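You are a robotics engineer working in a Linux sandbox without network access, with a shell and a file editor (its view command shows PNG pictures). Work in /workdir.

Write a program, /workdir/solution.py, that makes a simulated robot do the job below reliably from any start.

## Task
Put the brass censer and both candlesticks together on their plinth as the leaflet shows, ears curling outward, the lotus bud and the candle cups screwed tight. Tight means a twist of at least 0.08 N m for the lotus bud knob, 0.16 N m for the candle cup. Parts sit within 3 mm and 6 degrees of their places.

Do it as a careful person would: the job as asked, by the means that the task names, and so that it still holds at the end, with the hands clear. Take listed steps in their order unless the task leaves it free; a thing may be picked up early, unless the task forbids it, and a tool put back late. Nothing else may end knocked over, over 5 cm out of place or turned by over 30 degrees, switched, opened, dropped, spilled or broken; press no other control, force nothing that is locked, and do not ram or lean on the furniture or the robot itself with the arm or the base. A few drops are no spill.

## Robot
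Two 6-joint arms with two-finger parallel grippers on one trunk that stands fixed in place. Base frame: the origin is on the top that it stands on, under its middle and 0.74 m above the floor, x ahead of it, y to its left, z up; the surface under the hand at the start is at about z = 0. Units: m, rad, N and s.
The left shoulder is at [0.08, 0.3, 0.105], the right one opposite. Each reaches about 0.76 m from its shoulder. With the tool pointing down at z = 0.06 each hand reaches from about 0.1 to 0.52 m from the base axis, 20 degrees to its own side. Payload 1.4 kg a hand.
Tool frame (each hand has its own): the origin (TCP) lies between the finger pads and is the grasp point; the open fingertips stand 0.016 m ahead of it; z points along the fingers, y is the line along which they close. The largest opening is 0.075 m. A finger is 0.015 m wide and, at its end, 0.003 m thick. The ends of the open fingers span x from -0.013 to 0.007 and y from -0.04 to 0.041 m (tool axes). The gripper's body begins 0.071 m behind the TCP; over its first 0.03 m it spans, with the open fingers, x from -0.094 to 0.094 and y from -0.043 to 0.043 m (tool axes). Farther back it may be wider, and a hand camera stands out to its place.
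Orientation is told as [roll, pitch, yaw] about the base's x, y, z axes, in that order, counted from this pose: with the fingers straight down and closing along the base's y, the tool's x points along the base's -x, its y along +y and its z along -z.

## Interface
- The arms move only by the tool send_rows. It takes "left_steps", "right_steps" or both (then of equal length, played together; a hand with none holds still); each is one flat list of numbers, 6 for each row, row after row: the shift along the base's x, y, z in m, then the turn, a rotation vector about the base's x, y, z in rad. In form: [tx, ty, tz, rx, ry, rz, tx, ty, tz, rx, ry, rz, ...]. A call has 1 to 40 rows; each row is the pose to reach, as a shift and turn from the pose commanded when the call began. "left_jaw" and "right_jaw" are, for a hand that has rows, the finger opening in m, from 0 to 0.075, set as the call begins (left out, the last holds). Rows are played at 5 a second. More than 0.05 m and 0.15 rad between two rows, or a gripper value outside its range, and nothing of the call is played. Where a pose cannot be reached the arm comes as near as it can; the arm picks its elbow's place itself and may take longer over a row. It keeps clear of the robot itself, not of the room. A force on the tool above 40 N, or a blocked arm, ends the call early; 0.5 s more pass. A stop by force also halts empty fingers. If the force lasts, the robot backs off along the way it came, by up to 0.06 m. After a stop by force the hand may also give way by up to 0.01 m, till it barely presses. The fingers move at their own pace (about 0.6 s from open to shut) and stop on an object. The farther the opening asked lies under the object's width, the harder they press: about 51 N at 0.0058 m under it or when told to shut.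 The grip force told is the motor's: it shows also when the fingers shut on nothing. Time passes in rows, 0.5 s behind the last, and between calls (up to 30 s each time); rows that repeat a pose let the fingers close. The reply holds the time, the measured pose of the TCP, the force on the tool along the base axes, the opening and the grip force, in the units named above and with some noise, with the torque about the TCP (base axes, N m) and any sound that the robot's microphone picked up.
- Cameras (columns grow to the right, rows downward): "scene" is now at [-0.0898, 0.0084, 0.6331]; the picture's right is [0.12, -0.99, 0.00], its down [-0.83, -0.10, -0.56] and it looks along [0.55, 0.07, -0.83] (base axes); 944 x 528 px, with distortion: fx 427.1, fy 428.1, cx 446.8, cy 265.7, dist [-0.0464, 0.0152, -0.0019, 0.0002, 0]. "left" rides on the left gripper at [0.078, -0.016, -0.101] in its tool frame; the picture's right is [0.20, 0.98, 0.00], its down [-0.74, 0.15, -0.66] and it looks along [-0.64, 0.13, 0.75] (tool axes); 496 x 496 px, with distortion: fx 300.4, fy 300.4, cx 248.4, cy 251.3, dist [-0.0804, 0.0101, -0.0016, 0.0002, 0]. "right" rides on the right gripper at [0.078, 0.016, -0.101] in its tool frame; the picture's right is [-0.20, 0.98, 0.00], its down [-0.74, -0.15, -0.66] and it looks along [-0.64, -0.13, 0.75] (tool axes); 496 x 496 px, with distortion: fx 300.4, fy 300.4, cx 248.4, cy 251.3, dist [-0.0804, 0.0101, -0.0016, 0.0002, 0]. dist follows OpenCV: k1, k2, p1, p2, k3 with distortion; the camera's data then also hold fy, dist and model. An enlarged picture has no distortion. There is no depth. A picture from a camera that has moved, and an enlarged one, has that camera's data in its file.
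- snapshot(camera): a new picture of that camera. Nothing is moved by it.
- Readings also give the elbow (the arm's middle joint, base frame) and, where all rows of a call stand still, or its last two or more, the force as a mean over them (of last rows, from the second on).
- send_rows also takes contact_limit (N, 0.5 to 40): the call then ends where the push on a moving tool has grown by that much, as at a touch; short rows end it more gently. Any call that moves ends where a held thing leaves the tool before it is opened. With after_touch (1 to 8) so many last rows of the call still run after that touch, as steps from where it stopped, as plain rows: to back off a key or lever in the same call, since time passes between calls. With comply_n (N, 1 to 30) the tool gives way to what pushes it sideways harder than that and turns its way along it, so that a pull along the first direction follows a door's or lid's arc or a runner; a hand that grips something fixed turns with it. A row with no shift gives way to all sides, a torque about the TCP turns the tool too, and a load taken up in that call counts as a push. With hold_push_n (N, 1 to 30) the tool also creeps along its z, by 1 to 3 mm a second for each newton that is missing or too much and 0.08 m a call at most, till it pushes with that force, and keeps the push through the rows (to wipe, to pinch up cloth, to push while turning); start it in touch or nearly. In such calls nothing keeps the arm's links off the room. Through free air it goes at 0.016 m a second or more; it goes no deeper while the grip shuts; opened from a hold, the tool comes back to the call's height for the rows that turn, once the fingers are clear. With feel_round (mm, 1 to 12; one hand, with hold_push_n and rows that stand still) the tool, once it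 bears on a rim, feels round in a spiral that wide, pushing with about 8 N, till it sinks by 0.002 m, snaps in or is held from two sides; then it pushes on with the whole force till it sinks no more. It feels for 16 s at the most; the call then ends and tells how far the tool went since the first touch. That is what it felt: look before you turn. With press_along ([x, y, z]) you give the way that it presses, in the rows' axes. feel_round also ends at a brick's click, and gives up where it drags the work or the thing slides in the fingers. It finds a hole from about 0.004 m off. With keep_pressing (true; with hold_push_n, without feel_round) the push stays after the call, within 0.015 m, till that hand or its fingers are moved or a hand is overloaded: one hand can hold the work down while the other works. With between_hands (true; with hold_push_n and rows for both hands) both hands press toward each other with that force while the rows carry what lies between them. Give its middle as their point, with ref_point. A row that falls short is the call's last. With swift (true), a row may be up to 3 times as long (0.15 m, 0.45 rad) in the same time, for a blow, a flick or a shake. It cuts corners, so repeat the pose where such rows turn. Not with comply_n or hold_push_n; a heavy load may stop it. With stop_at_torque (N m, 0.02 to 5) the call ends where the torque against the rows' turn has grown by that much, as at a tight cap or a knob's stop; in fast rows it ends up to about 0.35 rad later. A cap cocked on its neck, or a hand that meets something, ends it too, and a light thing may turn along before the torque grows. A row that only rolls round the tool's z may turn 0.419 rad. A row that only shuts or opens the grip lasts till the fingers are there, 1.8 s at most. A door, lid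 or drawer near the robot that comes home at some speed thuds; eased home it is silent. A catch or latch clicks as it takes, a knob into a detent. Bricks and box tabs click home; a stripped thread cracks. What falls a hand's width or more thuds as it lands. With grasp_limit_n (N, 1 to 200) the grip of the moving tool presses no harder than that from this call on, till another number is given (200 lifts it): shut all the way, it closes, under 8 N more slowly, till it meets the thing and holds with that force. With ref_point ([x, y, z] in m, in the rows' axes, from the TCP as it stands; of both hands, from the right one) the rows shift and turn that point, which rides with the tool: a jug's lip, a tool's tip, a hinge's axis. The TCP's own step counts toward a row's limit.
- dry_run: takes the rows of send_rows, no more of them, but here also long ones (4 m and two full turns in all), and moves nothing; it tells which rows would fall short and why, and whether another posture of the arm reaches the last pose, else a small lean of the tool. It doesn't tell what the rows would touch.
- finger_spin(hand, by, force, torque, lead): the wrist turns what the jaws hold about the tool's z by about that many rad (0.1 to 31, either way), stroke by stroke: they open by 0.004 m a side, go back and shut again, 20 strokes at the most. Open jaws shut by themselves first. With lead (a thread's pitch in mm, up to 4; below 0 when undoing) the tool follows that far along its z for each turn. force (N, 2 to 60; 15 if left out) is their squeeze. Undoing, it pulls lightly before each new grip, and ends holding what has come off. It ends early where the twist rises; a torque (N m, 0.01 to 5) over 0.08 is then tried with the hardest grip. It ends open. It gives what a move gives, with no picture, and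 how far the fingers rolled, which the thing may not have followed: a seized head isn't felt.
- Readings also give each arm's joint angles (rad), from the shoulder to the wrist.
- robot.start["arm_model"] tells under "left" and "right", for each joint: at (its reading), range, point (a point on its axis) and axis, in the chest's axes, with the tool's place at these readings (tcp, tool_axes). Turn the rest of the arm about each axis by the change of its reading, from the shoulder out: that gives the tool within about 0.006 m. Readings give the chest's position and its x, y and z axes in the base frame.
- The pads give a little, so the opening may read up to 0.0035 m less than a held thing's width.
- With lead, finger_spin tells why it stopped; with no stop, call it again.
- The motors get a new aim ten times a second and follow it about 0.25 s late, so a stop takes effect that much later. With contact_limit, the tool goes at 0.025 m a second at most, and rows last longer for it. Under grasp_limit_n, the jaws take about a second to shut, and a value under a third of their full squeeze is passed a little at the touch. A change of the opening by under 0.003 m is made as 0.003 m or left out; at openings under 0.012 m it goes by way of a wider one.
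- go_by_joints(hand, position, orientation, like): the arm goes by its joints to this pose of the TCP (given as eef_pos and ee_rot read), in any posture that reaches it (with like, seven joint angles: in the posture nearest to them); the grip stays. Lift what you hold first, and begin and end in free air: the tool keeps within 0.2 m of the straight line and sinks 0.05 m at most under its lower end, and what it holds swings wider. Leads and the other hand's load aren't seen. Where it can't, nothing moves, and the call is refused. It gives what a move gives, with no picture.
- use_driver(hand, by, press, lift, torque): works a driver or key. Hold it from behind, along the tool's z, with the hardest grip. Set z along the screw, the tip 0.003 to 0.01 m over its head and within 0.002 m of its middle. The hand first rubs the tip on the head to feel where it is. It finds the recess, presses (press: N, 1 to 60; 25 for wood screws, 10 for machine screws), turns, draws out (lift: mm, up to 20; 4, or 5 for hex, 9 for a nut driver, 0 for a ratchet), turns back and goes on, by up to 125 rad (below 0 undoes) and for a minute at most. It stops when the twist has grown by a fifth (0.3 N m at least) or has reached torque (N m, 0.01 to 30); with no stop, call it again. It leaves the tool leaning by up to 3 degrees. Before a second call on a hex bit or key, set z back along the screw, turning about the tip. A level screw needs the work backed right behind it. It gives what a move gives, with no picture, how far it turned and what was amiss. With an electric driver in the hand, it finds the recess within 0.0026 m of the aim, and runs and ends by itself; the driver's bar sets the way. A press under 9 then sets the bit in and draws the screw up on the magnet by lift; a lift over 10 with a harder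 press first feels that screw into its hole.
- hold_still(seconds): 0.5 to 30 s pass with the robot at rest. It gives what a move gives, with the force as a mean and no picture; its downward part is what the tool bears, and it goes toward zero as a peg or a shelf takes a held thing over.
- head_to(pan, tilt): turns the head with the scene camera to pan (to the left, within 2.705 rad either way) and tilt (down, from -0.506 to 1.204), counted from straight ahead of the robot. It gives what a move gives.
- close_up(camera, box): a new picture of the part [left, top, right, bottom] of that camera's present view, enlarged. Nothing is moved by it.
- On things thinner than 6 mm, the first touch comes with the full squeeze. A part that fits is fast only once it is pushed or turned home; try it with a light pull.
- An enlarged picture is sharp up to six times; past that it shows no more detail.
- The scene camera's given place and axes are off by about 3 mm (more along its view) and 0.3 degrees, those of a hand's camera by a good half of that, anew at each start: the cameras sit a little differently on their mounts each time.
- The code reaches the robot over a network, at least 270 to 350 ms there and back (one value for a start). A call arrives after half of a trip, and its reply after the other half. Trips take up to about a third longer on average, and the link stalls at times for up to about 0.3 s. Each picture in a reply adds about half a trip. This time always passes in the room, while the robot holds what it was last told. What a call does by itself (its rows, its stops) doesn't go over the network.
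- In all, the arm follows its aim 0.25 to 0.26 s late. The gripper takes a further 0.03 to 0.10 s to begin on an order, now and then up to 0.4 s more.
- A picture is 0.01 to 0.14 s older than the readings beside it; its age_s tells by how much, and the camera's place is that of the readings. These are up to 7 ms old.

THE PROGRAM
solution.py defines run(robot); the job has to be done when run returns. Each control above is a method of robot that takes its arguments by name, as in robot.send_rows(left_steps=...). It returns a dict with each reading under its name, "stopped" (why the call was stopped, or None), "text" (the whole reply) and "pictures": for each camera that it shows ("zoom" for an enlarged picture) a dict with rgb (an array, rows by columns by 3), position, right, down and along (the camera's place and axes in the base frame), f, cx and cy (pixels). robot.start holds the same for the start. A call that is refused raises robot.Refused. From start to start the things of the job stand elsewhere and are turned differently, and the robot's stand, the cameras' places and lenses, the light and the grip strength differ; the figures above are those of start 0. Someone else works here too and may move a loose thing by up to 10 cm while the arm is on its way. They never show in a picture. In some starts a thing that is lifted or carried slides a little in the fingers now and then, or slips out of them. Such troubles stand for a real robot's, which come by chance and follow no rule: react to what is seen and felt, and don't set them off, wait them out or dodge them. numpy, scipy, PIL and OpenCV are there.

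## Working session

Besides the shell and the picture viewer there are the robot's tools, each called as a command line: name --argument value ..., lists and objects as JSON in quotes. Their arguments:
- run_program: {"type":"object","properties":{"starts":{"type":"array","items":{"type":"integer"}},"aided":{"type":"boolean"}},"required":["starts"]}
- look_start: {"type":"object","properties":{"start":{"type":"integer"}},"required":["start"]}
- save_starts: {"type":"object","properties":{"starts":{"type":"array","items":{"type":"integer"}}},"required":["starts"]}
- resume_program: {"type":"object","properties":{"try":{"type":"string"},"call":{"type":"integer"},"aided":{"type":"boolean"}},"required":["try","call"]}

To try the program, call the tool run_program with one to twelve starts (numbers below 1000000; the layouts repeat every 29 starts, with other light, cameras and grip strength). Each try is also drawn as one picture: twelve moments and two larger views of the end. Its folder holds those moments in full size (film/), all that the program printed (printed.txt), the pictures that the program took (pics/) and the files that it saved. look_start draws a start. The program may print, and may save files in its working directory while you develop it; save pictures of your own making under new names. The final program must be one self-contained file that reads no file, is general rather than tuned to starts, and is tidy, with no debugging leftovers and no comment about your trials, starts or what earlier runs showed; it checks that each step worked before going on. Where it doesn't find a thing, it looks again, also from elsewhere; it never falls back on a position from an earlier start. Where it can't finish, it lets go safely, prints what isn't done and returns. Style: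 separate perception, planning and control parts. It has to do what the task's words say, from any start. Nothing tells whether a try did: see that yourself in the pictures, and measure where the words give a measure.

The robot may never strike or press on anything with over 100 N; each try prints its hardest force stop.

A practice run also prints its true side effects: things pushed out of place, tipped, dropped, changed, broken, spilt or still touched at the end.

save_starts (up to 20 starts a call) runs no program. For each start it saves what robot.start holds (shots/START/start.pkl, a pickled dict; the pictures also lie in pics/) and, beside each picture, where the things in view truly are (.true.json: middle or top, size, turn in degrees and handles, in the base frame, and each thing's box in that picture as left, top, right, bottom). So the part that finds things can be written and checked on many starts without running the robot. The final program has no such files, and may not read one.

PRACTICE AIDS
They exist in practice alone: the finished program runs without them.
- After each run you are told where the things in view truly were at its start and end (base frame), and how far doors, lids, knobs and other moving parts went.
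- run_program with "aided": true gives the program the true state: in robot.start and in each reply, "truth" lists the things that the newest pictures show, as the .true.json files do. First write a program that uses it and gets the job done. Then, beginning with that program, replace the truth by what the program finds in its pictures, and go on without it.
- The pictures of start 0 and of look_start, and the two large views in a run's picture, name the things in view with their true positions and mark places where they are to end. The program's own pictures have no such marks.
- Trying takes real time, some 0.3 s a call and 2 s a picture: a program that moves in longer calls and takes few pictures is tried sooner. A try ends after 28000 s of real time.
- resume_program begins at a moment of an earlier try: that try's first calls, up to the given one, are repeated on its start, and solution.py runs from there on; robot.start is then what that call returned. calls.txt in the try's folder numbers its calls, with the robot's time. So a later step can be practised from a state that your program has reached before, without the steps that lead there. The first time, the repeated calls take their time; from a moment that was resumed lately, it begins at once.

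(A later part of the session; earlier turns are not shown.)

```bash
cd /workdir && ls && wc -l src/*.py && cat src/10_arm.py src/21_parts.py
```

```text
__pycache__
cache
dev
log.txt
pics
runs
shots
solution.py
src
start0
views.pkl
   125 src/00_head.py
   154 src/10_arm.py
   183 src/20_shapes.py
    65 src/21_parts.py
    57 src/22_hand.py
   179 src/23_scene.py
   293 src/30_view.py
   284 src/35_fit.py
   288 src/40_find.py
   187 src/50_plan.py
   231 src/55_grasp.py
   243 src/56_planner.py
   307 src/60_drive.py
   382 src/70_look.py
   328 src/75_hands.py
   123 src/80_job.py
  3429 total
# =============================================================================
# Models: the arms
# =============================================================================

JOINT_RANGE = np.array([[-2.583, 3.019], [-1.536, 2.059], [0.035, 3.054],
                        [-1.536, 1.536], [0.035, 3.107], [-2.059, 2.059]])
UPPER_ARM, FOREARM, FOREARM_RISE, WRIST, HAND, HAND_OFFSET = 0.264, 0.245, 0.06, 0.0739, 0.1663, 0.044
SHOULDER_HEIGHT, SHOULDER_OFFSET = 0.1051, 0.02
STRAIGHT_ELBOW = np.arctan2(FOREARM_RISE, FOREARM)
JOINT_AXES = (2, 1, 1, 1, 0, 2)
JOINT_STIFFNESS = np.array([80.0, 80.0, 80.0, 10.0, 10.0, 10.0])
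GRAVITY = 9.81
LINK_MASSES = ((1, 1.47, (0, 0, 0.13)), (2, 0.98, (-0.04, 0, 0.12)), (3, 0.47, (0, 0, 0.04)),
               (4, 0.40, (0, 0, 0.02)), (5, 0.70, (0.01, 0, 0.08)))


class Arm:
    """Kinematics of one arm: as its motors tell it, and with its calibrated errors.

    The errors are a small shift and turn before each joint and at the tool,
    then each joint's give under load, then each joint's backlash.
    """

    ERROR_MEAN = np.r_[np.zeros(4), -0.9, np.zeros(37), [0, 0.04, 0.07, 0.21, 0.35, 0.3],
                       [0.14, 0.1, 0.1, 0.15, 0.12, 0.1]] * DEG

    def __init__(self, side):
        self.side = side
        self.sign = 1 if side == "left" else -1
        self.base = np.array([0.06, 0.3 * self.sign, SHOULDER_HEIGHT])
        self.links = [shift(*self.base), shift(SHOULDER_OFFSET), shift(z=UPPER_ARM),
                      shift(-FOREARM_RISE, 0, FOREARM), shift(z=WRIST), shift(), shift(HAND_OFFSET, 0, HAND)]
        self.senses = np.array([-self.sign, 1, 1, 1, -self.sign, -self.sign])
        self.zeros = np.array([0, 0, 0, 0, np.pi / 2, 0])
        self.set_errors(self.ERROR_MEAN)

    @staticmethod
    def error_spread():
        links = np.tile(np.r_[[0.7 * MM] * 3, [0.25 * DEG] * 3], (7, 1))
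        links[0] = [6 * MM] * 3 + [0.7 * DEG] * 3
        links[6] = [2 * MM] * 3 + [0.7 * DEG] * 3
        for joint, axis in enumerate(JOINT_AXES):
            links[joint, 3 + axis] = 1.5 * DEG
        return np.r_[links.ravel(), np.array([1e-3, 0.02, 0.04, 0.1, 0.15, 0.1]) * DEG, [0.04 * DEG] * 6]

    def set_errors(self, errors):
        self.errors = np.array(errors)
        self.true_links = [link @ nudge(np.eye(4), step)
                           for link, step in zip(self.links, self.errors[:42].reshape(7, 6))]

    def frames(self, q, links=None):
        """Each joint's frame after its turn, then the tool's; q may be n x 6."""
        links = links or self.links
        angles = (np.asarray(q) - self.zeros) * self.senses
        frames, pose = [], np.eye(4)
        for joint, axis in enumerate(JOINT_AXES):
            pose = pose @ links[joint] @ turn(axis, angles[..., joint])
            frames.append(pose)
        return frames + [pose @ links[6]]

    def forward(self, q):
        return self.frames(q)[6]

    def backward(self, pose):
        """Joint angles for one pose or many; NaN where the arm is clearly too short."""
        wrist = apply(pose, [-HAND_OFFSET, 0, -HAND]) - self.base
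        heading = np.arctan2(wrist[..., 1], wrist[..., 0])
        local = turn(2, -heading) @ pose
        pitch = np.arctan2(local[..., 0, 2], local[..., 2, 2]) % (2 * np.pi)
        sway = np.arcsin(np.clip(-local[..., 1, 2], -1, 1))
        rest = turn(0, -sway) @ turn(1, -pitch) @ local
        out = norm(wrist[..., :2]) - SHOULDER_OFFSET - WRIST * np.sin(pitch)
        up = wrist[..., 2] - WRIST * np.cos(pitch)
        forearm = np.hypot(FOREARM, FOREARM_RISE)
        cosine = (out ** 2 + up ** 2 - UPPER_ARM ** 2 - forearm ** 2) / (2 * UPPER_ARM * forearm)
        bend = np.where(abs(cosine) < 1.1, np.arccos(np.clip(cosine, -1, 1)), np.nan)
        shoulder = np.arctan2(out, up) - np.arctan2(forearm * np.sin(bend), UPPER_ARM + forearm * cosine)
        elbow = bend + STRAIGHT_ELBOW
        roll = np.arctan2(rest[..., 1, 0], rest[..., 0, 0])
        return np.stack([heading, shoulder, elbow, pitch - shoulder - elbow, sway, roll], -1) * self.senses + self.zeros

    def angles_at(self, pose, rough):
        """The joint angles that give a told pose; the rough ones where it does not tell them well."""
        q = self.backward(pose)
        return q if (abs(q - rough) < 0.05).all() else rough

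    @staticmethod
    def margin(q):
        """How far joint angles are from a joint's end, a straight elbow, and a wrist over the first axis."""
        leans = np.cumsum(q[..., 1:4], -1)
        outreach = SHOULDER_OFFSET + np.sin(leans) @ [UPPER_ARM, FOREARM, WRIST] - FOREARM_RISE * np.cos(leans[..., 1])
        to_ends = np.minimum(q - JOINT_RANGE[:, 0], JOINT_RANGE[:, 1] - q).min(-1)
        return np.nan_to_num(np.min([to_ends, 0.3 * (q[..., 2] - STRAIGHT_ELBOW - 0.18), 5 * (outreach - 0.03)], 0), nan=-1)

    def joint_lines(self, frames):
        axes = np.stack([f[..., :3, a] * s for f, a, s in zip(frames, JOINT_AXES, self.senses)], -2)
        return axes, np.stack([f[..., :3, 3] for f in frames[:6]], -2)

    def jacobian(self, q, point=None):
        """Step of the tool (or of a point on it) for each joint's turn, 6 x 6."""
        frames = self.frames(q)
        axes, origins = self.joint_lines(frames)
        point = frames[6][:3, 3] if point is None else point
        return np.r_[np.cross(axes, point - origins).T, axes.T]

    def lead(self, q, point, force, moment=0.0):
        """How far each motor's aim has to lead it, to exert a force at a point in the tool's frame."""
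        frames = self.frames(q)
        axes, origins = self.joint_lines(frames)
        levers = apply(frames[6], point)[..., None, :] - origins
        moments = np.cross(levers, np.asarray(force)[..., None, :]) + moment
        return (moments * axes).sum(-1) / JOINT_STIFFNESS

    def load_terms(self, q, lag, payload):
        """Gravity's torque on each joint, and the side of its backlash that it rests on."""
        frames = self.frames(q)
        axes, origins = self.joint_lines(frames)
        torque = np.zeros(np.shape(q))
        for link, mass, middle in LINK_MASSES + ((6, payload, (0, 0, 0)),):
            lever = apply(frames[link], middle)[..., None, :] - origins
            moments = GRAVITY * np.expand_dims(mass, -1) * np.cross(lever, axes)[..., 2]
            torque[..., :link + 1] += moments[..., :link + 1]
        rest = np.tanh(torque / 0.06)
        rest[..., 0] = lag
        return torque, rest

    def true_frames(self, q, lag=0.0, payload=0.0):
        """Frames with the errors. lag (-1 to 1) is where the first joint lies in its backlash."""
        torque, rest = self.load_terms(q, lag, payload)
        return self.frames(q + self.errors[42:48] * torque + self.errors[48:] * rest, self.true_links)

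    def true_pose(self, q, lag=0.0, payload=0.0):
        return self.true_frames(q, lag, payload)[6]

    def solve(self, pose, lag=0.0, payload=0.0, rounds=4):
        """Motor angles that truly bring the tool to one pose or many; NaN if none do."""
        q = self.backward(pose)
        for _ in range(rounds):
            q = self.backward(pose @ inverse(self.true_pose(q, lag, payload)) @ self.forward(q))
        return np.where(q[..., 2:3] > STRAIGHT_ELBOW + 0.06, q, np.nan)

    def error_jacobian(self, q, lag, point):
        """Step of a point on the tool for each of the error terms."""
        frames = self.true_frames(q, lag)
        columns = []
        for parent, link in zip([np.eye(4)] + frames[:6], self.true_links):
            frame = parent @ link
            axes = parent[:3, :3].T
            columns += [np.c_[axes, np.zeros((3, 3))], np.c_[np.cross(axes, point - frame[:3, 3]), axes]]
        by_joint = self.jacobian(q, point).T
        columns += [by_joint * term[:, None] for term in self.load_terms(q, lag, 0.0)]
        return np.vstack(columns).T


def rounded_board(length, width, bottom, top, radius, count):
    """A board with rounded edges, in count pieces along x."""
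    layers = ((0, 2, 1), (2, 0, 1), (2, 2, 0), (0.85, 0.85, 0.42))
    corners = np.concatenate([block(length - a * radius, width - b * radius, (bottom + c * radius, top - c * radius))[0].corners
                              for a, b, c in layers])
    cuts = np.linspace(-length / 2, length / 2, count + 1) * MM
    return [Piece(np.c_[np.clip(corners[:, 0], *span), corners[:, 1:]], "wood") for span in zip(cuts, cuts[1:])]


PLINTH_TOP = 20.5 * MM
RING_OFFSET = 131.7 * MM
SOCKET_OFFSET = 52.5 * MM
PITCH = 1 * MM

PLINTH = Shape("plinth", rounded_board(360, 110, 8, 20.5, 2.3, 7) + block(334, 70, (20.5, 25), "wood", None), np.pi)
STAND = Shape("censer stand",
              block(80, 56, (0, 7.5)) + block(66.8, 44.6, (7.5, 12.5))
              + lathe([(20.4, 12.5), (13.3, 22), (12, 28), (13.9, 36), (22, 43), (22, 45)]) + block(23.8, 13.4, (45, 55)),
              np.pi, 0.37, [Hold((0, 0, 44), 44, 13)])
BOWL = Shape("censer bowl",
             block(37, 31, (0, 10))
             + lathe([(21, 10), (27.1, 15), (35.8, 20), (42.4, 31), (43.5, 38), (42.6, 47), (35.4, 58), (25, 65)], give=0.02)
             + lathe([(27.9, 65), (27.9, 75)]) + block((43, 61.4), 15.7, (28, 51.5)) + block((-61.4, -43), 15.7, (28, 51.5)),
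             np.pi, 0.55, [Hold((0, 0, 70), 55.8, 3.5)])
LID = Shape("censer lid",
            lathe([(23, 0), (23, 7), (28.5, 7), (28.5, 15)])
            + lathe([(28.5, 15), (24.6, 20.4), (19.3, 26.4), (14.9, 30.3), (10, 32)], give=0.02)
            + lathe([(10, 32), (10, 35), (3, 35), (3, 42), (2, 43)]),
            0, 0.15, [Hold((0, 0, 13), 57, 4)])
KNOB = Shape("lotus bud",
             lathe([(10.5, 0), (10.5, 3), (7, 6), (7, 9)])
             + lathe([(7, 9), (11.4, 14), (12, 19), (10.2, 27), (5, 35), (0.9, 40)], give=0.04),
             0, 0.05, [Hold((0, 0, 18), 24, 8)])
EAR = Shape("censer ear",
            block(9.5, 8, (0, 23.5)) + disc(20.2, 75.8, 9.5, 8)
            + bar([(-4.8, 23.5, 4.8, 23.5), (-3, 36, 8.2, 37), (-5, 52, 7.6, 51), (-3.6, 63, 9.7, 59),
                   (0.3, 72.5, 12.4, 64), (7, 79.2, 15, 65.9), (14.5, 84, 18, 67.5)], 7.6),
            2 * np.pi, 0.06,
            [Hold((2.4, 0, 36), 8, 7, 180), Hold((2, 0, 55), 8, 9, 180, 0.2), Hold((20, 0, 75.5), 10, 8, 180, 1.0),
             Hold((2, 0, 38), 12.5, 5, 180, 1.5, True), Hold((1.6, 0, 53), 13, 6, 180, 1.7, True),
             Hold((1.5, 0, 49), 13, 2.5, 180, 4.0, True), Hold((0, 0, 12), 8, 6, 180, 1.0),
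             Hold((0, 0, 15), 9.5, 2.5, 180, 2.4, True)])
FOOT = Shape("candlestick foot",
             lathe([(29.2, 0), (29.2, 6.2), (11.4, 24.5), (11.4, 35.7)])
             + lathe([(3, 35.7), (3, 147), (2, 148)], "steel"),
             0, 0.27, [Hold((0, 0, z), 6, 12) for z in (70, 100, 125)] + [Hold((0, 0, 30), 23, 4, cost=0.5)])
STEM = Shape("fluted stem",
             lathe([(13.5, 0), (13.5, 3), (10.2, 5.8)])
             + lathe([(10.2, 5.8), (16.5, 12), (17.8, 18), (17.4, 24), (14.6, 31), (9.4, 40.8)], give=0.03)
             + lathe([(9.4, 40.8), (9.4, 44.4), (12, 47), (12, 50)]),
             0, 0.16, [Hold((0, 0, 48.5), 24, 9), Hold((0, 0, 20), 35.6, 7, cost=0.6)])
PAN = Shape("drip pan", lathe([(12, 0), (40, 3.3), (40, 5), (11.5, 5), (11.5, 16)]),
            0, 0.15, [Hold((0, 0, 11), 23, 4)])
NECK = Shape("plain neck",
             lathe([(12.5, 0), (12.5, 3), (8.5, 6), (8.5, 16), (11.5, 19), (8.5, 22), (8.5, 32), (12.5, 35), (12.5, 38)]),
             0, 0.08, [Hold((0, 0, 36.5), 25, 13), Hold((0, 0, 21), 24, 7, cost=0.6)])
CUP = Shape("candle cup", lathe([(11.5, 0), (11.5, 3), (9, 5), (9, 8.5), (13.5, 13.5), (13.7, 28), (17, 32), (17, 34)]),
            0, 0.08, [Hold((0, 0, 33), 34, 12), Hold((0, 0, 26), 33, 7, cost=0.6)])
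TENON = Shape("tenon", block(8, 6.5, (3, 18)))
EAR_POST = Shape("ear block", block(56, 32, (0, 5), "wood") + block(25, 24, (5, 26), "wood"), np.pi)
POST = Shape("camera post", lathe([(66, 0), (66, 34)], "robot", None, 12)
             + block((-76, 41), 82, (30, 700), "robot", None))
PARTS = (STAND, BOWL, LID, KNOB, EAR, FOOT, STEM, PAN, NECK, CUP)
```

```bash
cd /workdir && cat src/50_plan.py src/55_grasp.py
```

```text
# =============================================================================
# Planning: ways that keep clear
# =============================================================================

FAR = 0.04
JOINT_WEIGHTS = np.array([0.35, 0.3, 0.3, 0.18, 0.15, 0.07])
POST_BODY, MOUNTS_BODY = Body(POST, np.eye(4)), Body(MOUNTS, np.eye(4))


def gaps_between(movers, bodies):
    """Least distance from moving groups of points to bodies, for each of n cases; FAR at most.

    A mover is (n poses, cluster, allowance). A body's pose is one pose, or one for each case.
    """
    middles = np.array([apply(poses, cluster[0]) for poses, cluster, _ in movers])
    radii = np.array([cluster[1] for _, cluster, _ in movers])[:, None]
    gaps = np.full(middles.shape[1], FAR)
    for body in bodies:
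        back = inverse(body.pose)
        local = np.einsum("...ij,...j->...i", back[..., :3, :3], middles) + back[..., :3, 3]
        near = norm(local - np.clip(local, body.shape.low, body.shape.high)) - radii < gaps
        for index in np.flatnonzero(near.any(1)):
            poses, (_, _, points), allowance = movers[index]
            cases = np.flatnonzero(near[index] & (gaps > 0))
            relative = (back if back.ndim == 2 else back[cases]) @ poses[cases]
            gaps[cases] = np.minimum(gaps[cases], body.shape.distance(apply(relative, points)).min(1) + allowance)
    return gaps


def hand_movers(side, tools, width):
    """The fingertips, and the rest of the hand, as movers. A narrow slot between the fingers counts as solid."""
    fingers = [(tools @ shift(y=sign * width / 2), FINGERS[sign].clusters) for sign in (-1, 1)]
    slot = [(tools, FINGERS[1].clusters)] * int(width < 15 * MM)
    return ([(poses, clusters[0], 2.5 * MM) for poses, clusters in fingers],
            [(poses, cluster, MM) for poses, clusters in fingers + slot for cluster in clusters[1:]]
            + [(tools, cluster, -MM) for cluster in PALMS[side].clusters])


def clearance(arm, q, width, obstacles, grip=None, brushed=(), floor=0.0):
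    """Least gap between the arm (with what it grips) and everything else, for each row of q.

    The fingertips may come near brushed bodies. The hand has to stay above floor. Gaps to the
    shoulders and upper arms count for less, as the robot keeps a margin there.
    """
    frames = arm.frames(q, arm.true_links)
    tips, hand = hand_movers(arm.side, frames[6], width)
    load = [(frames[6] @ grip.pose, grip.part.shape.clusters[0], 0.0)] if grip else []
    limbs = [(frames[joint], cluster, -4 * MM) for joint in (1, 2, 3) for cluster in LIMBS[joint].clusters]
    stout = [body for body in obstacles if body.shape in LIMBS[:2]]
    to_stout = np.minimum(gaps_between(tips + hand + load, stout + [Body(LIMBS[j], frames[j]) for j in (0, 1)]),
                          gaps_between(tips + hand, [MOUNTS_BODY]))
    gaps = np.min([gaps_between(tips + hand + load + limbs, [POST_BODY] + [b for b in obstacles if b not in stout]),
                   to_stout * abs(to_stout) / FAR, gaps_between(limbs, stout)], 0)
    if brushed:
        gaps = np.minimum(gaps, gaps_between(hand, brushed))
    for movers, level in ((tips + hand + load, floor), (limbs, 0.0)):
        for poses, (middle, radius, points), allowance in movers:
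            low = np.flatnonzero(apply(poses, middle)[:, 2] - radius - level < gaps)
            heights = poses[low, 2, :3] @ points.T + poses[low, 2, 3:] - level
            gaps[low] = np.minimum(gaps[low], heights.min(1, initial=1) + allowance)
    return gaps


class Router:
    """Finds a way for one arm through joint space that keeps clear of obstacles.

    If both ends have the hand above floor, it stays there all the way.
    """

    GAPS = np.array([22, 22, 20, 18, 16, 14, 12, 10, 8, 7]) * MM

    def __init__(self, arm, start, goal, width, obstacles, grip=None, floor=0.0):
        self.arm, self.grip, self.ends = arm, grip, np.array([start, goal])
        floor *= clearance(arm, self.ends, width, [], grip, floor=floor).min() > 0.01
        self.gaps = lambda q: clearance(arm, q, width, obstacles, grip, floor=floor)
        self.end_gaps, self.end_points = self.gaps(self.ends), arm.forward(self.ends)[:, :3, 3]

    def clear(self, q, wanted):
        """Which postures keep the wanted gap; less will do near the two ends."""
        away = norm(self.arm.forward(q)[:, None, :3, 3] - self.end_points)
        roomy = self.gaps(q) >= np.minimum(wanted, (0.8 * self.end_gaps - MM + 0.15 * away).min(1))
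        return roomy & (self.arm.margin(q) >= min(0.0, self.arm.margin(self.ends).min()))

    def clear_lines(self, starts, ends, wanted):
        """Which straight ways are clear; each is tried ever more finely."""
        good, pieces = np.ones(len(starts), bool), 2
        lengths = (abs(ends - starts) * JOINT_WEIGHTS).sum(1)
        while len(live := np.flatnonzero(good & (lengths > 0.007 * pieces))):
            shares = np.arange(1, pieces, 2)[:, None, None] / pieces
            q = starts[live] + shares * (ends - starts)[live]
            good[live] = self.clear(q.reshape(-1, 6), wanted).reshape(q.shape[:2]).all(0)
            pieces *= 2
        return good

    def lengths(self, nodes):
        """Cost of the way between any two postures; tipping a heavy load counts too."""
        lengths = norm((nodes[:, None] - nodes) * JOINT_WEIGHTS) + 0.03
        if self.grip:
            downs = (self.arm.forward(nodes) @ self.grip.pose)[:, 2, :3]
            tipping = np.minimum(norm(downs - downs[0]), norm(downs - downs[1])) * self.grip.part.shape.mass
            lengths += tipping[:, None] + tipping
        return lengths

    def waypoints(self, wildness, reached, rng):
        """Random postures to try; the wilder ones fold the arm, or branch off from those reached so far."""
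        count = int(40 * wildness)
        branches = np.concatenate([nodes[rng.integers(0, len(nodes), count // 2)] for nodes in reached])
        branches += rng.normal(size=branches.shape) * rng.uniform(0.01, 0.08, (len(branches), 1)) / JOINT_WEIGHTS ** 0.8
        return np.r_[waypoints_between(self.arm, self.ends, 50, wildness, rng),
                     waypoints_near(self.arm, self.ends, 16, rng), folded_waypoints(self.arm, self.ends, count, rng),
                     branches[self.arm.margin(branches) > 0.05]]

    @staticmethod
    def shortcuts(far, lengths, tried):
        """The untried pairs of postures that promise the shortest way, given how far each is from the two ends."""
        guess = np.where(np.isfinite(far), far, lengths[:2] + 1)
        through = guess[0][:, None] + lengths + guess[1]
        through[tried | (np.isinf(far[0])[:, None] & np.isinf(far[1]))] = np.inf
        order = np.argsort(through, axis=None)[:70]
        return np.unravel_index(order[through.flat[order] < far[0, 1]], through.shape)

    @staticmethod
    def outposts(far, lengths, tried):
        """The nearest untried pairs of postures of which only one has been reached from an end."""
        pairs = []
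        for reached in np.isfinite(far):
            steps = np.where(reached[:, None] & ~reached & ~tried, lengths, np.inf)
            pairs += [(steps[:, node].argmin(), node) for node in np.argsort(steps.min(0))[:50] if steps[:, node].min() < np.inf]
        return np.array(pairs, int).reshape(-1, 2).T

    def route(self, rng):
        """The corners of the way after its start; None if none is found."""
        nodes, good, far = self.ends, np.zeros((2, 2), bool), np.where(np.eye(2), 0, np.inf)
        for index, wanted in enumerate(self.GAPS):
            if index:
                fresh = self.waypoints(min(0.4 * index, 2), [nodes[np.isfinite(row)] for row in far], rng)
                nodes = np.r_[nodes, fresh[self.clear(fresh, wanted)]]
            lengths, good = self.lengths(nodes), np.pad(good, (0, len(nodes) - len(good)))
            tried = good | np.eye(len(nodes), dtype=bool)
            for attempt in range(8):
                far, before = dijkstra(sparse.csr_matrix(lengths * good), indices=[0, 1], return_predecessors=True)
                choose = self.outposts if attempt in (1, 2, 3, 4) and np.isinf(far[0, 1]) else self.shortcuts
                first, second = choose(far, lengths, tried)
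                if attempt == 7 or not len(first):
                    break
                tried[first, second] = tried[second, first] = True
                good[first, second] = good[second, first] = self.clear_lines(nodes[first], nodes[second], wanted)
            if np.isfinite(far[0, 1]):
                route = [before[1, 0]]
                while route[-1] != 1:
                    route.append(before[1, route[-1]])
                return nodes[route]
        return None


def waypoints_near(arm, postures, count, rng):
    """Random postures a little above or behind given ones."""
    tools = arm.forward(postures[rng.integers(0, len(postures), count)])
    tools[:, :3, 3] += (rng.normal(size=(count, 3)) * 0.015 + np.outer(rng.uniform(0, 0.07, count), UP)
                        - tools[:, :3, 2] * rng.uniform(-0.01, 0.05, (count, 1)))
    q = arm.backward(tools)
    return q[arm.margin(q) > 0.02]


def waypoints_between(arm, ends, count, wildness, rng):
    """Random postures, most of them above the ends of a way or above the way itself."""
    share = np.clip(rng.uniform(-0.7, 1.7, (count * 3, 1)), 0, 1)
    tools = arm.forward(ends[0] + share * (ends[1] - ends[0]))
    lift = rng.uniform(0.1, 1, count * 3)
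    tools[:, 2, 3] += lift * np.maximum(0.2 + 0.12 * wildness - tools[:, 2, 3], 0.1 * wildness)
    outward = tools[:, :2, 3] - arm.base[:2]
    inward = np.maximum(norm(outward) - 0.22, 0) * np.maximum(rng.uniform(-1, 1, count * 3), 0) * min(2 * wildness, 1)
    tools[:, :2, 3] += rng.normal(size=(count * 3, 2)) * 0.03 * wildness - unit(outward) * inward[:, None]
    q = arm.backward(tools)
    q[:, 3] = np.minimum(q[:, 3], JOINT_RANGE[3, 1] - 0.12)
    q[:, 3] -= rng.uniform(0, 0.4 * wildness, count * 3) * rng.integers(0, 2, count * 3)
    return q[arm.margin(q) > 0.08][:count]


def folded_waypoints(arm, ends, count, rng):
    """Random postures with the hand drawn in and raised, at headings between those of the ends of a way."""
    q = ends[0] + rng.uniform(-0.1, 1.1, (count * 6, 1)) * (ends[1] - ends[0]) + rng.normal(size=(count * 6, 6)) * 0.15
    q[:, 1:4] = rng.uniform([-1.2, 1.2, 0.5], [0, 2.6, 1.45], (count * 6, 3))
    out = arm.forward(q)[:, :3, 3] - arm.base
    return q[(arm.margin(q) > 0.08) & (norm(out[:, :2]) < 0.24) & (abs(out[:, 2] - 0.13) < 0.08)][:count]


# =============================================================================
# Planning: grasps
# =============================================================================

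LEAST_GAP = 4 * MM
JOINT_MARGIN = 0.035
BACK_OFF = 40 * MM
HOVER = 8 * MM
AZIMUTH_STEP = AZIMUTHS[1]


def strain(arm, q, gaps, strict=1.0):
    """A cost that grows as gaps get narrow and joints near their ends."""
    margin = arm.margin(q)
    cost = (6 * MM / np.maximum(gaps, MM)) ** 2 + 0.04 / np.maximum(margin, 0.01) + 0.1 * q[..., 5] ** 2
    return np.where((gaps >= strict * LEAST_GAP) & (margin >= strict * JOINT_MARGIN), cost, np.inf)


def clockwise(costs, steps):
    """For each azimuth (the last axis), the costs of it and of the next steps clockwise."""
    return np.array([np.roll(costs, step, -1) for step in range(steps + 1)])


class Spot:
    """A pose that a part is taken from or put at, with what each arm can do there.

    The part goes straight up from it by rise. others gives for each side the bodies of the
    other arm. At a seat the part may be turned to any way in which it looks the same, and
    the hand must be able to give a screwed part its first turn. shunned are the hands and tool
    poses with which something went wrong before. strict scales the gaps and margins asked for.
    """

    def __init__(self, shape, pose, rise, things, others, seat=None, part=None, shunned=(), strict=1.0):
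        self.shape, self.pose, self.rise, self.seat, self.part = shape, pose, rise, seat, part
        self.shunned, self.strict = shunned, strict
        self.brushed = [body for body in things if body.shape.holds and norm(body.pose[:2, 3] - pose[:2, 3]) < 0.01]
        self.obstacles = {side: [b for b in things if b not in self.brushed] + others[side] for side in SIDES}
        self.screwed, self.snug = bool(seat and seat.twist), bool(part and post_under(part))
        every = max(1, round(shape.period / AZIMUTH_STEP)) if seat else len(AZIMUTHS)
        self.turns = np.arange(0, len(AZIMUTHS), every)
        self.tables = {}

    def gaps(self, arm, q, hold, opened):
        width = hold.width if not opened else hold.parting if self.seat else hold.opening
        return clearance(arm, q, width, self.obstacles[arm.side], None, self.brushed + [Body(self.shape, self.pose)] * opened)

    def costs(self, arm, hold, tools, strict=1.0):
        """Cost of taking or leaving the part with each tool pose; inf where it can't be done.

        The shut hand goes straight up, and the open hand backs off along its fingers, at least half the way.
        """
        stages = [(tools, True), (shift(z=self.rise) @ tools, False), (tools @ shift(z=-BACK_OFF / 2), True)]
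        stages += [(shift(z=height) @ tools, False) for height in np.arange(0.02, self.rise - 0.005, 0.025)]
        stages += [(tools @ shift(z=-BACK_OFF), True)]
        costs = np.where((tools[:, 2, 2] < -0.2) & (not (self.snug and hold.slanted)), 0.0, np.inf)
        for poses, _ in stages[:3]:
            live = np.flatnonzero(costs < np.inf)
            costs[live[arm.margin(arm.backward(poses[live])) < -0.1]] = np.inf
        for poses, opened in stages:
            live, own = np.flatnonzero(costs < np.inf), np.full(len(costs), np.inf)
            q = arm.solve(poses[live], rounds=2)
            reached = arm.margin(q) >= 0
            if reached.any():
                own[live[reached]] = strain(arm, q[reached], self.gaps(arm, q[reached], hold, opened), strict)
            costs = np.maximum(costs, np.minimum(own, 3) if poses is stages[-1][0] else own)
        weight = np.cross(self.pose[:3, :3] @ (self.shape.centre - hold.point), self.shape.mass * GRAVITY * UP)
        costs += np.nan_to_num(10 * abs(tools[:, :3, 1] @ weight))
        if self.seat:
            sight = unit(apply(inverse(tools), self.pose[:3, 3]) - LENS * [1, arm.sign, 1]) @ (LENS_AXIS * [1, arm.sign, 1])
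            costs += np.nan_to_num(np.arccos(np.minimum(sight, 1)) / (27 * DEG)) ** 6
        for side, tool in self.shunned:
            if side == arm.side:
                apart = norm(tools[:, :3, 3] - tool[:3, 3])
                costs += 1.0 * (apart < 0.04) + 3 * (apart + 0.05 * abs(tools - tool)[:, :3, :3].max((1, 2)) < 0.03)
        return costs

    def with_first_turn(self, costs):
        """Costs by azimuth, with those of going on clockwise from there if the part is screwed."""
        if not self.screwed:
            return costs
        return np.min([clockwise(costs, steps).max(0) + extra for steps, extra in ((2, 3), (4, 0.4), (7, 0))], 0)

    def table(self, arm):
        """Cost of each grasp, by hold, lean and azimuth."""
        if arm.side not in self.tables:
            costs = np.array([hold.cost + self.costs(arm, hold, (self.pose @ grasps).reshape(-1, 4, 4), self.strict)
                              for hold, grasps in zip(self.shape.holds, self.shape.grasps)])
            costs = self.with_first_turn(costs.reshape(self.shape.grasps.shape[:3]))
            self.tables[arm.side] = (np.min([np.roll(costs, -k, 2) for k in self.turns], 0)
                                     + 0.25 * (LEANS[:, None] - 27 * DEG) ** 2)
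        return self.tables[arm.side]

    def grasp(self, side, costs, flat_index):
        index = np.unravel_index(flat_index, costs.shape)
        return Grasp(side, self.shape.holds[index[0]], self.shape.grasps[index], costs[index])

    def grasps(self, arm):
        """All grasps that work here."""
        costs = self.table(arm)
        return [self.grasp(arm.side, costs, index) for index in np.flatnonzero(np.isfinite(costs))]

    def spin_for(self, arm, grip):
        """The best turn of a gripped part here, and how far the hand can go on clockwise; None if none works."""
        costs = self.costs(arm, grip.hold, self.pose @ turn(2, AZIMUTHS) @ inverse(grip.pose), strict=0.4)
        reach = np.cumprod(np.isfinite(clockwise(costs, 8)), 0).sum(0) - 1
        total = self.with_first_turn(costs)
        best = self.turns[total[self.turns].argmin()]
        return (AZIMUTHS[best], reach[best] * AZIMUTH_STEP) if np.isfinite(total[best]) else None


class Grasp:
    """A way for one hand to grip a part; pose is the tool's in the part's frame."""

    def __init__(self, side, hold, pose, cost=0.0):
        self.side, self.hold, self.pose, self.cost = side, hold, pose, cost


def direct_grasp(arms, source, target):
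    """The cheapest grasp that serves at both spots; None if there is none."""
    grasps = []
    for side, arm in arms.items():
        near = max(norm(spot.pose[:2, 3] - arm.base[:2]) for spot in (source, target)) < 0.74
        if near and np.isfinite(source.table(arm)).any():
            costs = source.table(arm) + target.table(arm)
            grasps.append(source.grasp(side, costs, costs.argmin()))
    return cheapest(grasps)


def cheapest(choices):
    return min((c for c in choices if c and np.isfinite(c.cost)), key=lambda choice: choice.cost, default=None)


class Stroke:
    """A way to turn a seated part: a grasp at azimuth 0, and the azimuths to come in at, begin at and end at."""

    def __init__(self, grasp, entry, begin, end, cost):
        self.grasp, self.entry, self.begin, self.end, self.cost = grasp, entry, begin, end, cost


def best_stroke(arm, spot, press, longest):
    """The best stroke of one arm that can press down with press (N), of longest steps at most."""
    hold, grasps = spot.shape.holds[0], spot.shape.grasps[0]
    tools = (spot.pose @ grasps).reshape(-1, 4, 4)
    q = arm.solve(tools, rounds=2)
    live = np.flatnonzero((arm.margin(q) > 0) & (tools[:, 2, 2] < -0.2))
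    if not len(live):
        return None
    q = q[live]
    aims = q + arm.lead(q, np.zeros(3), -press * UP)
    robot = [body for body in spot.obstacles[arm.side] if body.shape.look == "robot"]
    pressable = (arm.margin(aims) > 0.015) & (clearance(arm, aims, hold.width, robot) > 2 * LEAST_GAP)
    costs = np.full(len(tools), np.inf)
    costs[live] = np.where(pressable, strain(arm, q, spot.gaps(arm, q, hold, True)), np.inf)
    costs, entries = costs.reshape(grasps.shape[:2]), spot.costs(arm, hold, tools).reshape(grasps.shape[:2])
    strokes = []
    for steps in range(2, longest + 1):
        ways_in = clockwise(entries, steps)
        total = clockwise(costs, steps).max(0) + 0.3 * ways_in.min(0) + 2 * LEANS[:, None] ** 2 + 25 / steps
        lean, begin = np.unravel_index(total.argmin(), total.shape)
        azimuths = (begin - np.array([ways_in[:, lean, begin].argmin(), 0, steps])) * AZIMUTH_STEP
        strokes.append(Stroke(Grasp(arm.side, hold, grasps[lean, 0]), *azimuths, total.min()))
    return cheapest(strokes)


class Handover:
    """A part passes from one hand to the other, with the giving tool at a pose in the air."""

    def __init__(self, giving, taking, tool, cost):
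        self.giving, self.taking, self.tool, self.cost = giving, taking, tool, cost


def hand_gaps(pairs):
    """Least gaps between two hands at one part, as the second comes in and shuts, and the first leaves."""
    gaps = np.empty(len(pairs))
    for holds in {(a.hold, b.hold) for a, b in pairs}:
        chosen = [i for i, (a, b) in enumerate(pairs) if (a.hold, b.hold) == holds]
        first, second = (np.array([pairs[i][k].pose for i in chosen]) for k in (0, 1))
        giver, taker = pairs[0][0].side, pairs[0][1].side
        stages = [stage for back in (shift(), shift(z=-BACK_OFF / 2), shift(z=-BACK_OFF))
                  for stage in ((first, holds[0].width, second @ back, holds[1].opening),
                                (first @ back, holds[0].opening, second, holds[1].width))]
        stages += [(first, holds[0].width, second, holds[1].width)]
        gaps[chosen] = np.min([gaps_between(sum(hand_movers(taker, b, b_width), []), hand_bodies(giver, a, a_width))
                               for a, a_width, b, b_width in stages], 0)
    return gaps


def free_grasps(shape, side):
    """All grasps of a part in the air in which only the fingertips come near it."""
    grasps = []
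    for hold, poses in zip(shape.holds, shape.grasps):
        poses = poses[:, hold.fits].reshape(-1, 4, 4)
        gaps = np.min([gaps_between(hand_movers(side, poses @ shift(z=-back), hold.opening)[1], [Body(shape, shift())])
                       for back in (0, BACK_OFF / 2)], 0)
        grasps += [Grasp(side, hold, pose, hold.cost + (6 * MM / gap) ** 2) for pose, gap in zip(poses, gaps) if gap > LEAST_GAP]
    return grasps


def roomy_pairs(givings, takings, room, rng):
    """Some pairs of grasps that leave room (m) between the hands, with their costs; the cheapest first."""
    pairs = list(itertools.product(givings, takings))
    pairs = [pairs[i] for i in rng.permutation(len(pairs))[:1000]]
    return sorted([(a, b, a.cost + b.cost + (10 * MM / gap) ** 2) for (a, b), gap in zip(pairs, hand_gaps(pairs))
                   if gap > room], key=lambda pair: pair[2])


def handovers(arms, givings, takings, things, room, rng):
    """Some handovers that work, from giving grasps to taking ones."""
    pairs = roomy_pairs(givings, takings, room, rng)[:60]
    if not pairs:
        return []
    giver, taker = arms[pairs[0][0].side], arms[pairs[0][1].side]
    q = rng.uniform([0.3, -0.7, 0.9, -0.6, 0.5, -1.8], [1.4, 0.6, 2.4, 1.4, 2.6, 1.8], (30000, 6))
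    tools = giver.forward(q)
    q = q[(abs(tools[:, :3, 3] - [0.33, 0, 0.28]) < [0.1, 0.13, 0.06]).all(1) & (tools[:, 2, 2] < 0.2)]
    which = rng.integers(0, len(pairs), len(q))
    tools = giver.frames(q, giver.true_links)[6]
    reaching = tools @ np.array([inverse(a.pose) @ b.pose for a, b, _ in pairs])[which]
    margins = np.min([arm.margin(arm.solve(poses @ shift(z=-back), rounds=1))
                      for arm, poses in ((giver, tools), (taker, reaching)) for back in (0, BACK_OFF)], 0)
    costs = np.array([cost for _, _, cost in pairs])[which] + 0.3 / np.maximum(margins, 1e-3) + reaching[:, 2, 2]
    kept = [i for i in np.argsort(costs)[:80] if margins[i] > 0.12]
    if not kept:
        return []
    q, other = q[kept], taker.solve(reaching[kept], rounds=2)
    for arm, own, far_arm, far in ((giver, q, taker, other), (taker, other, giver, q)):
        limbs = robot_bodies(far_arm.side, far_arm.frames(far, far_arm.true_links), 0.0)[3:]
        costs[kept] += strain(arm, own, clearance(arm, own, 0.03, things + limbs) / 3)
    return [Handover(*pairs[which[i]][:2], tools[i], costs[i]) for i in kept if np.isfinite(costs[i])]
```

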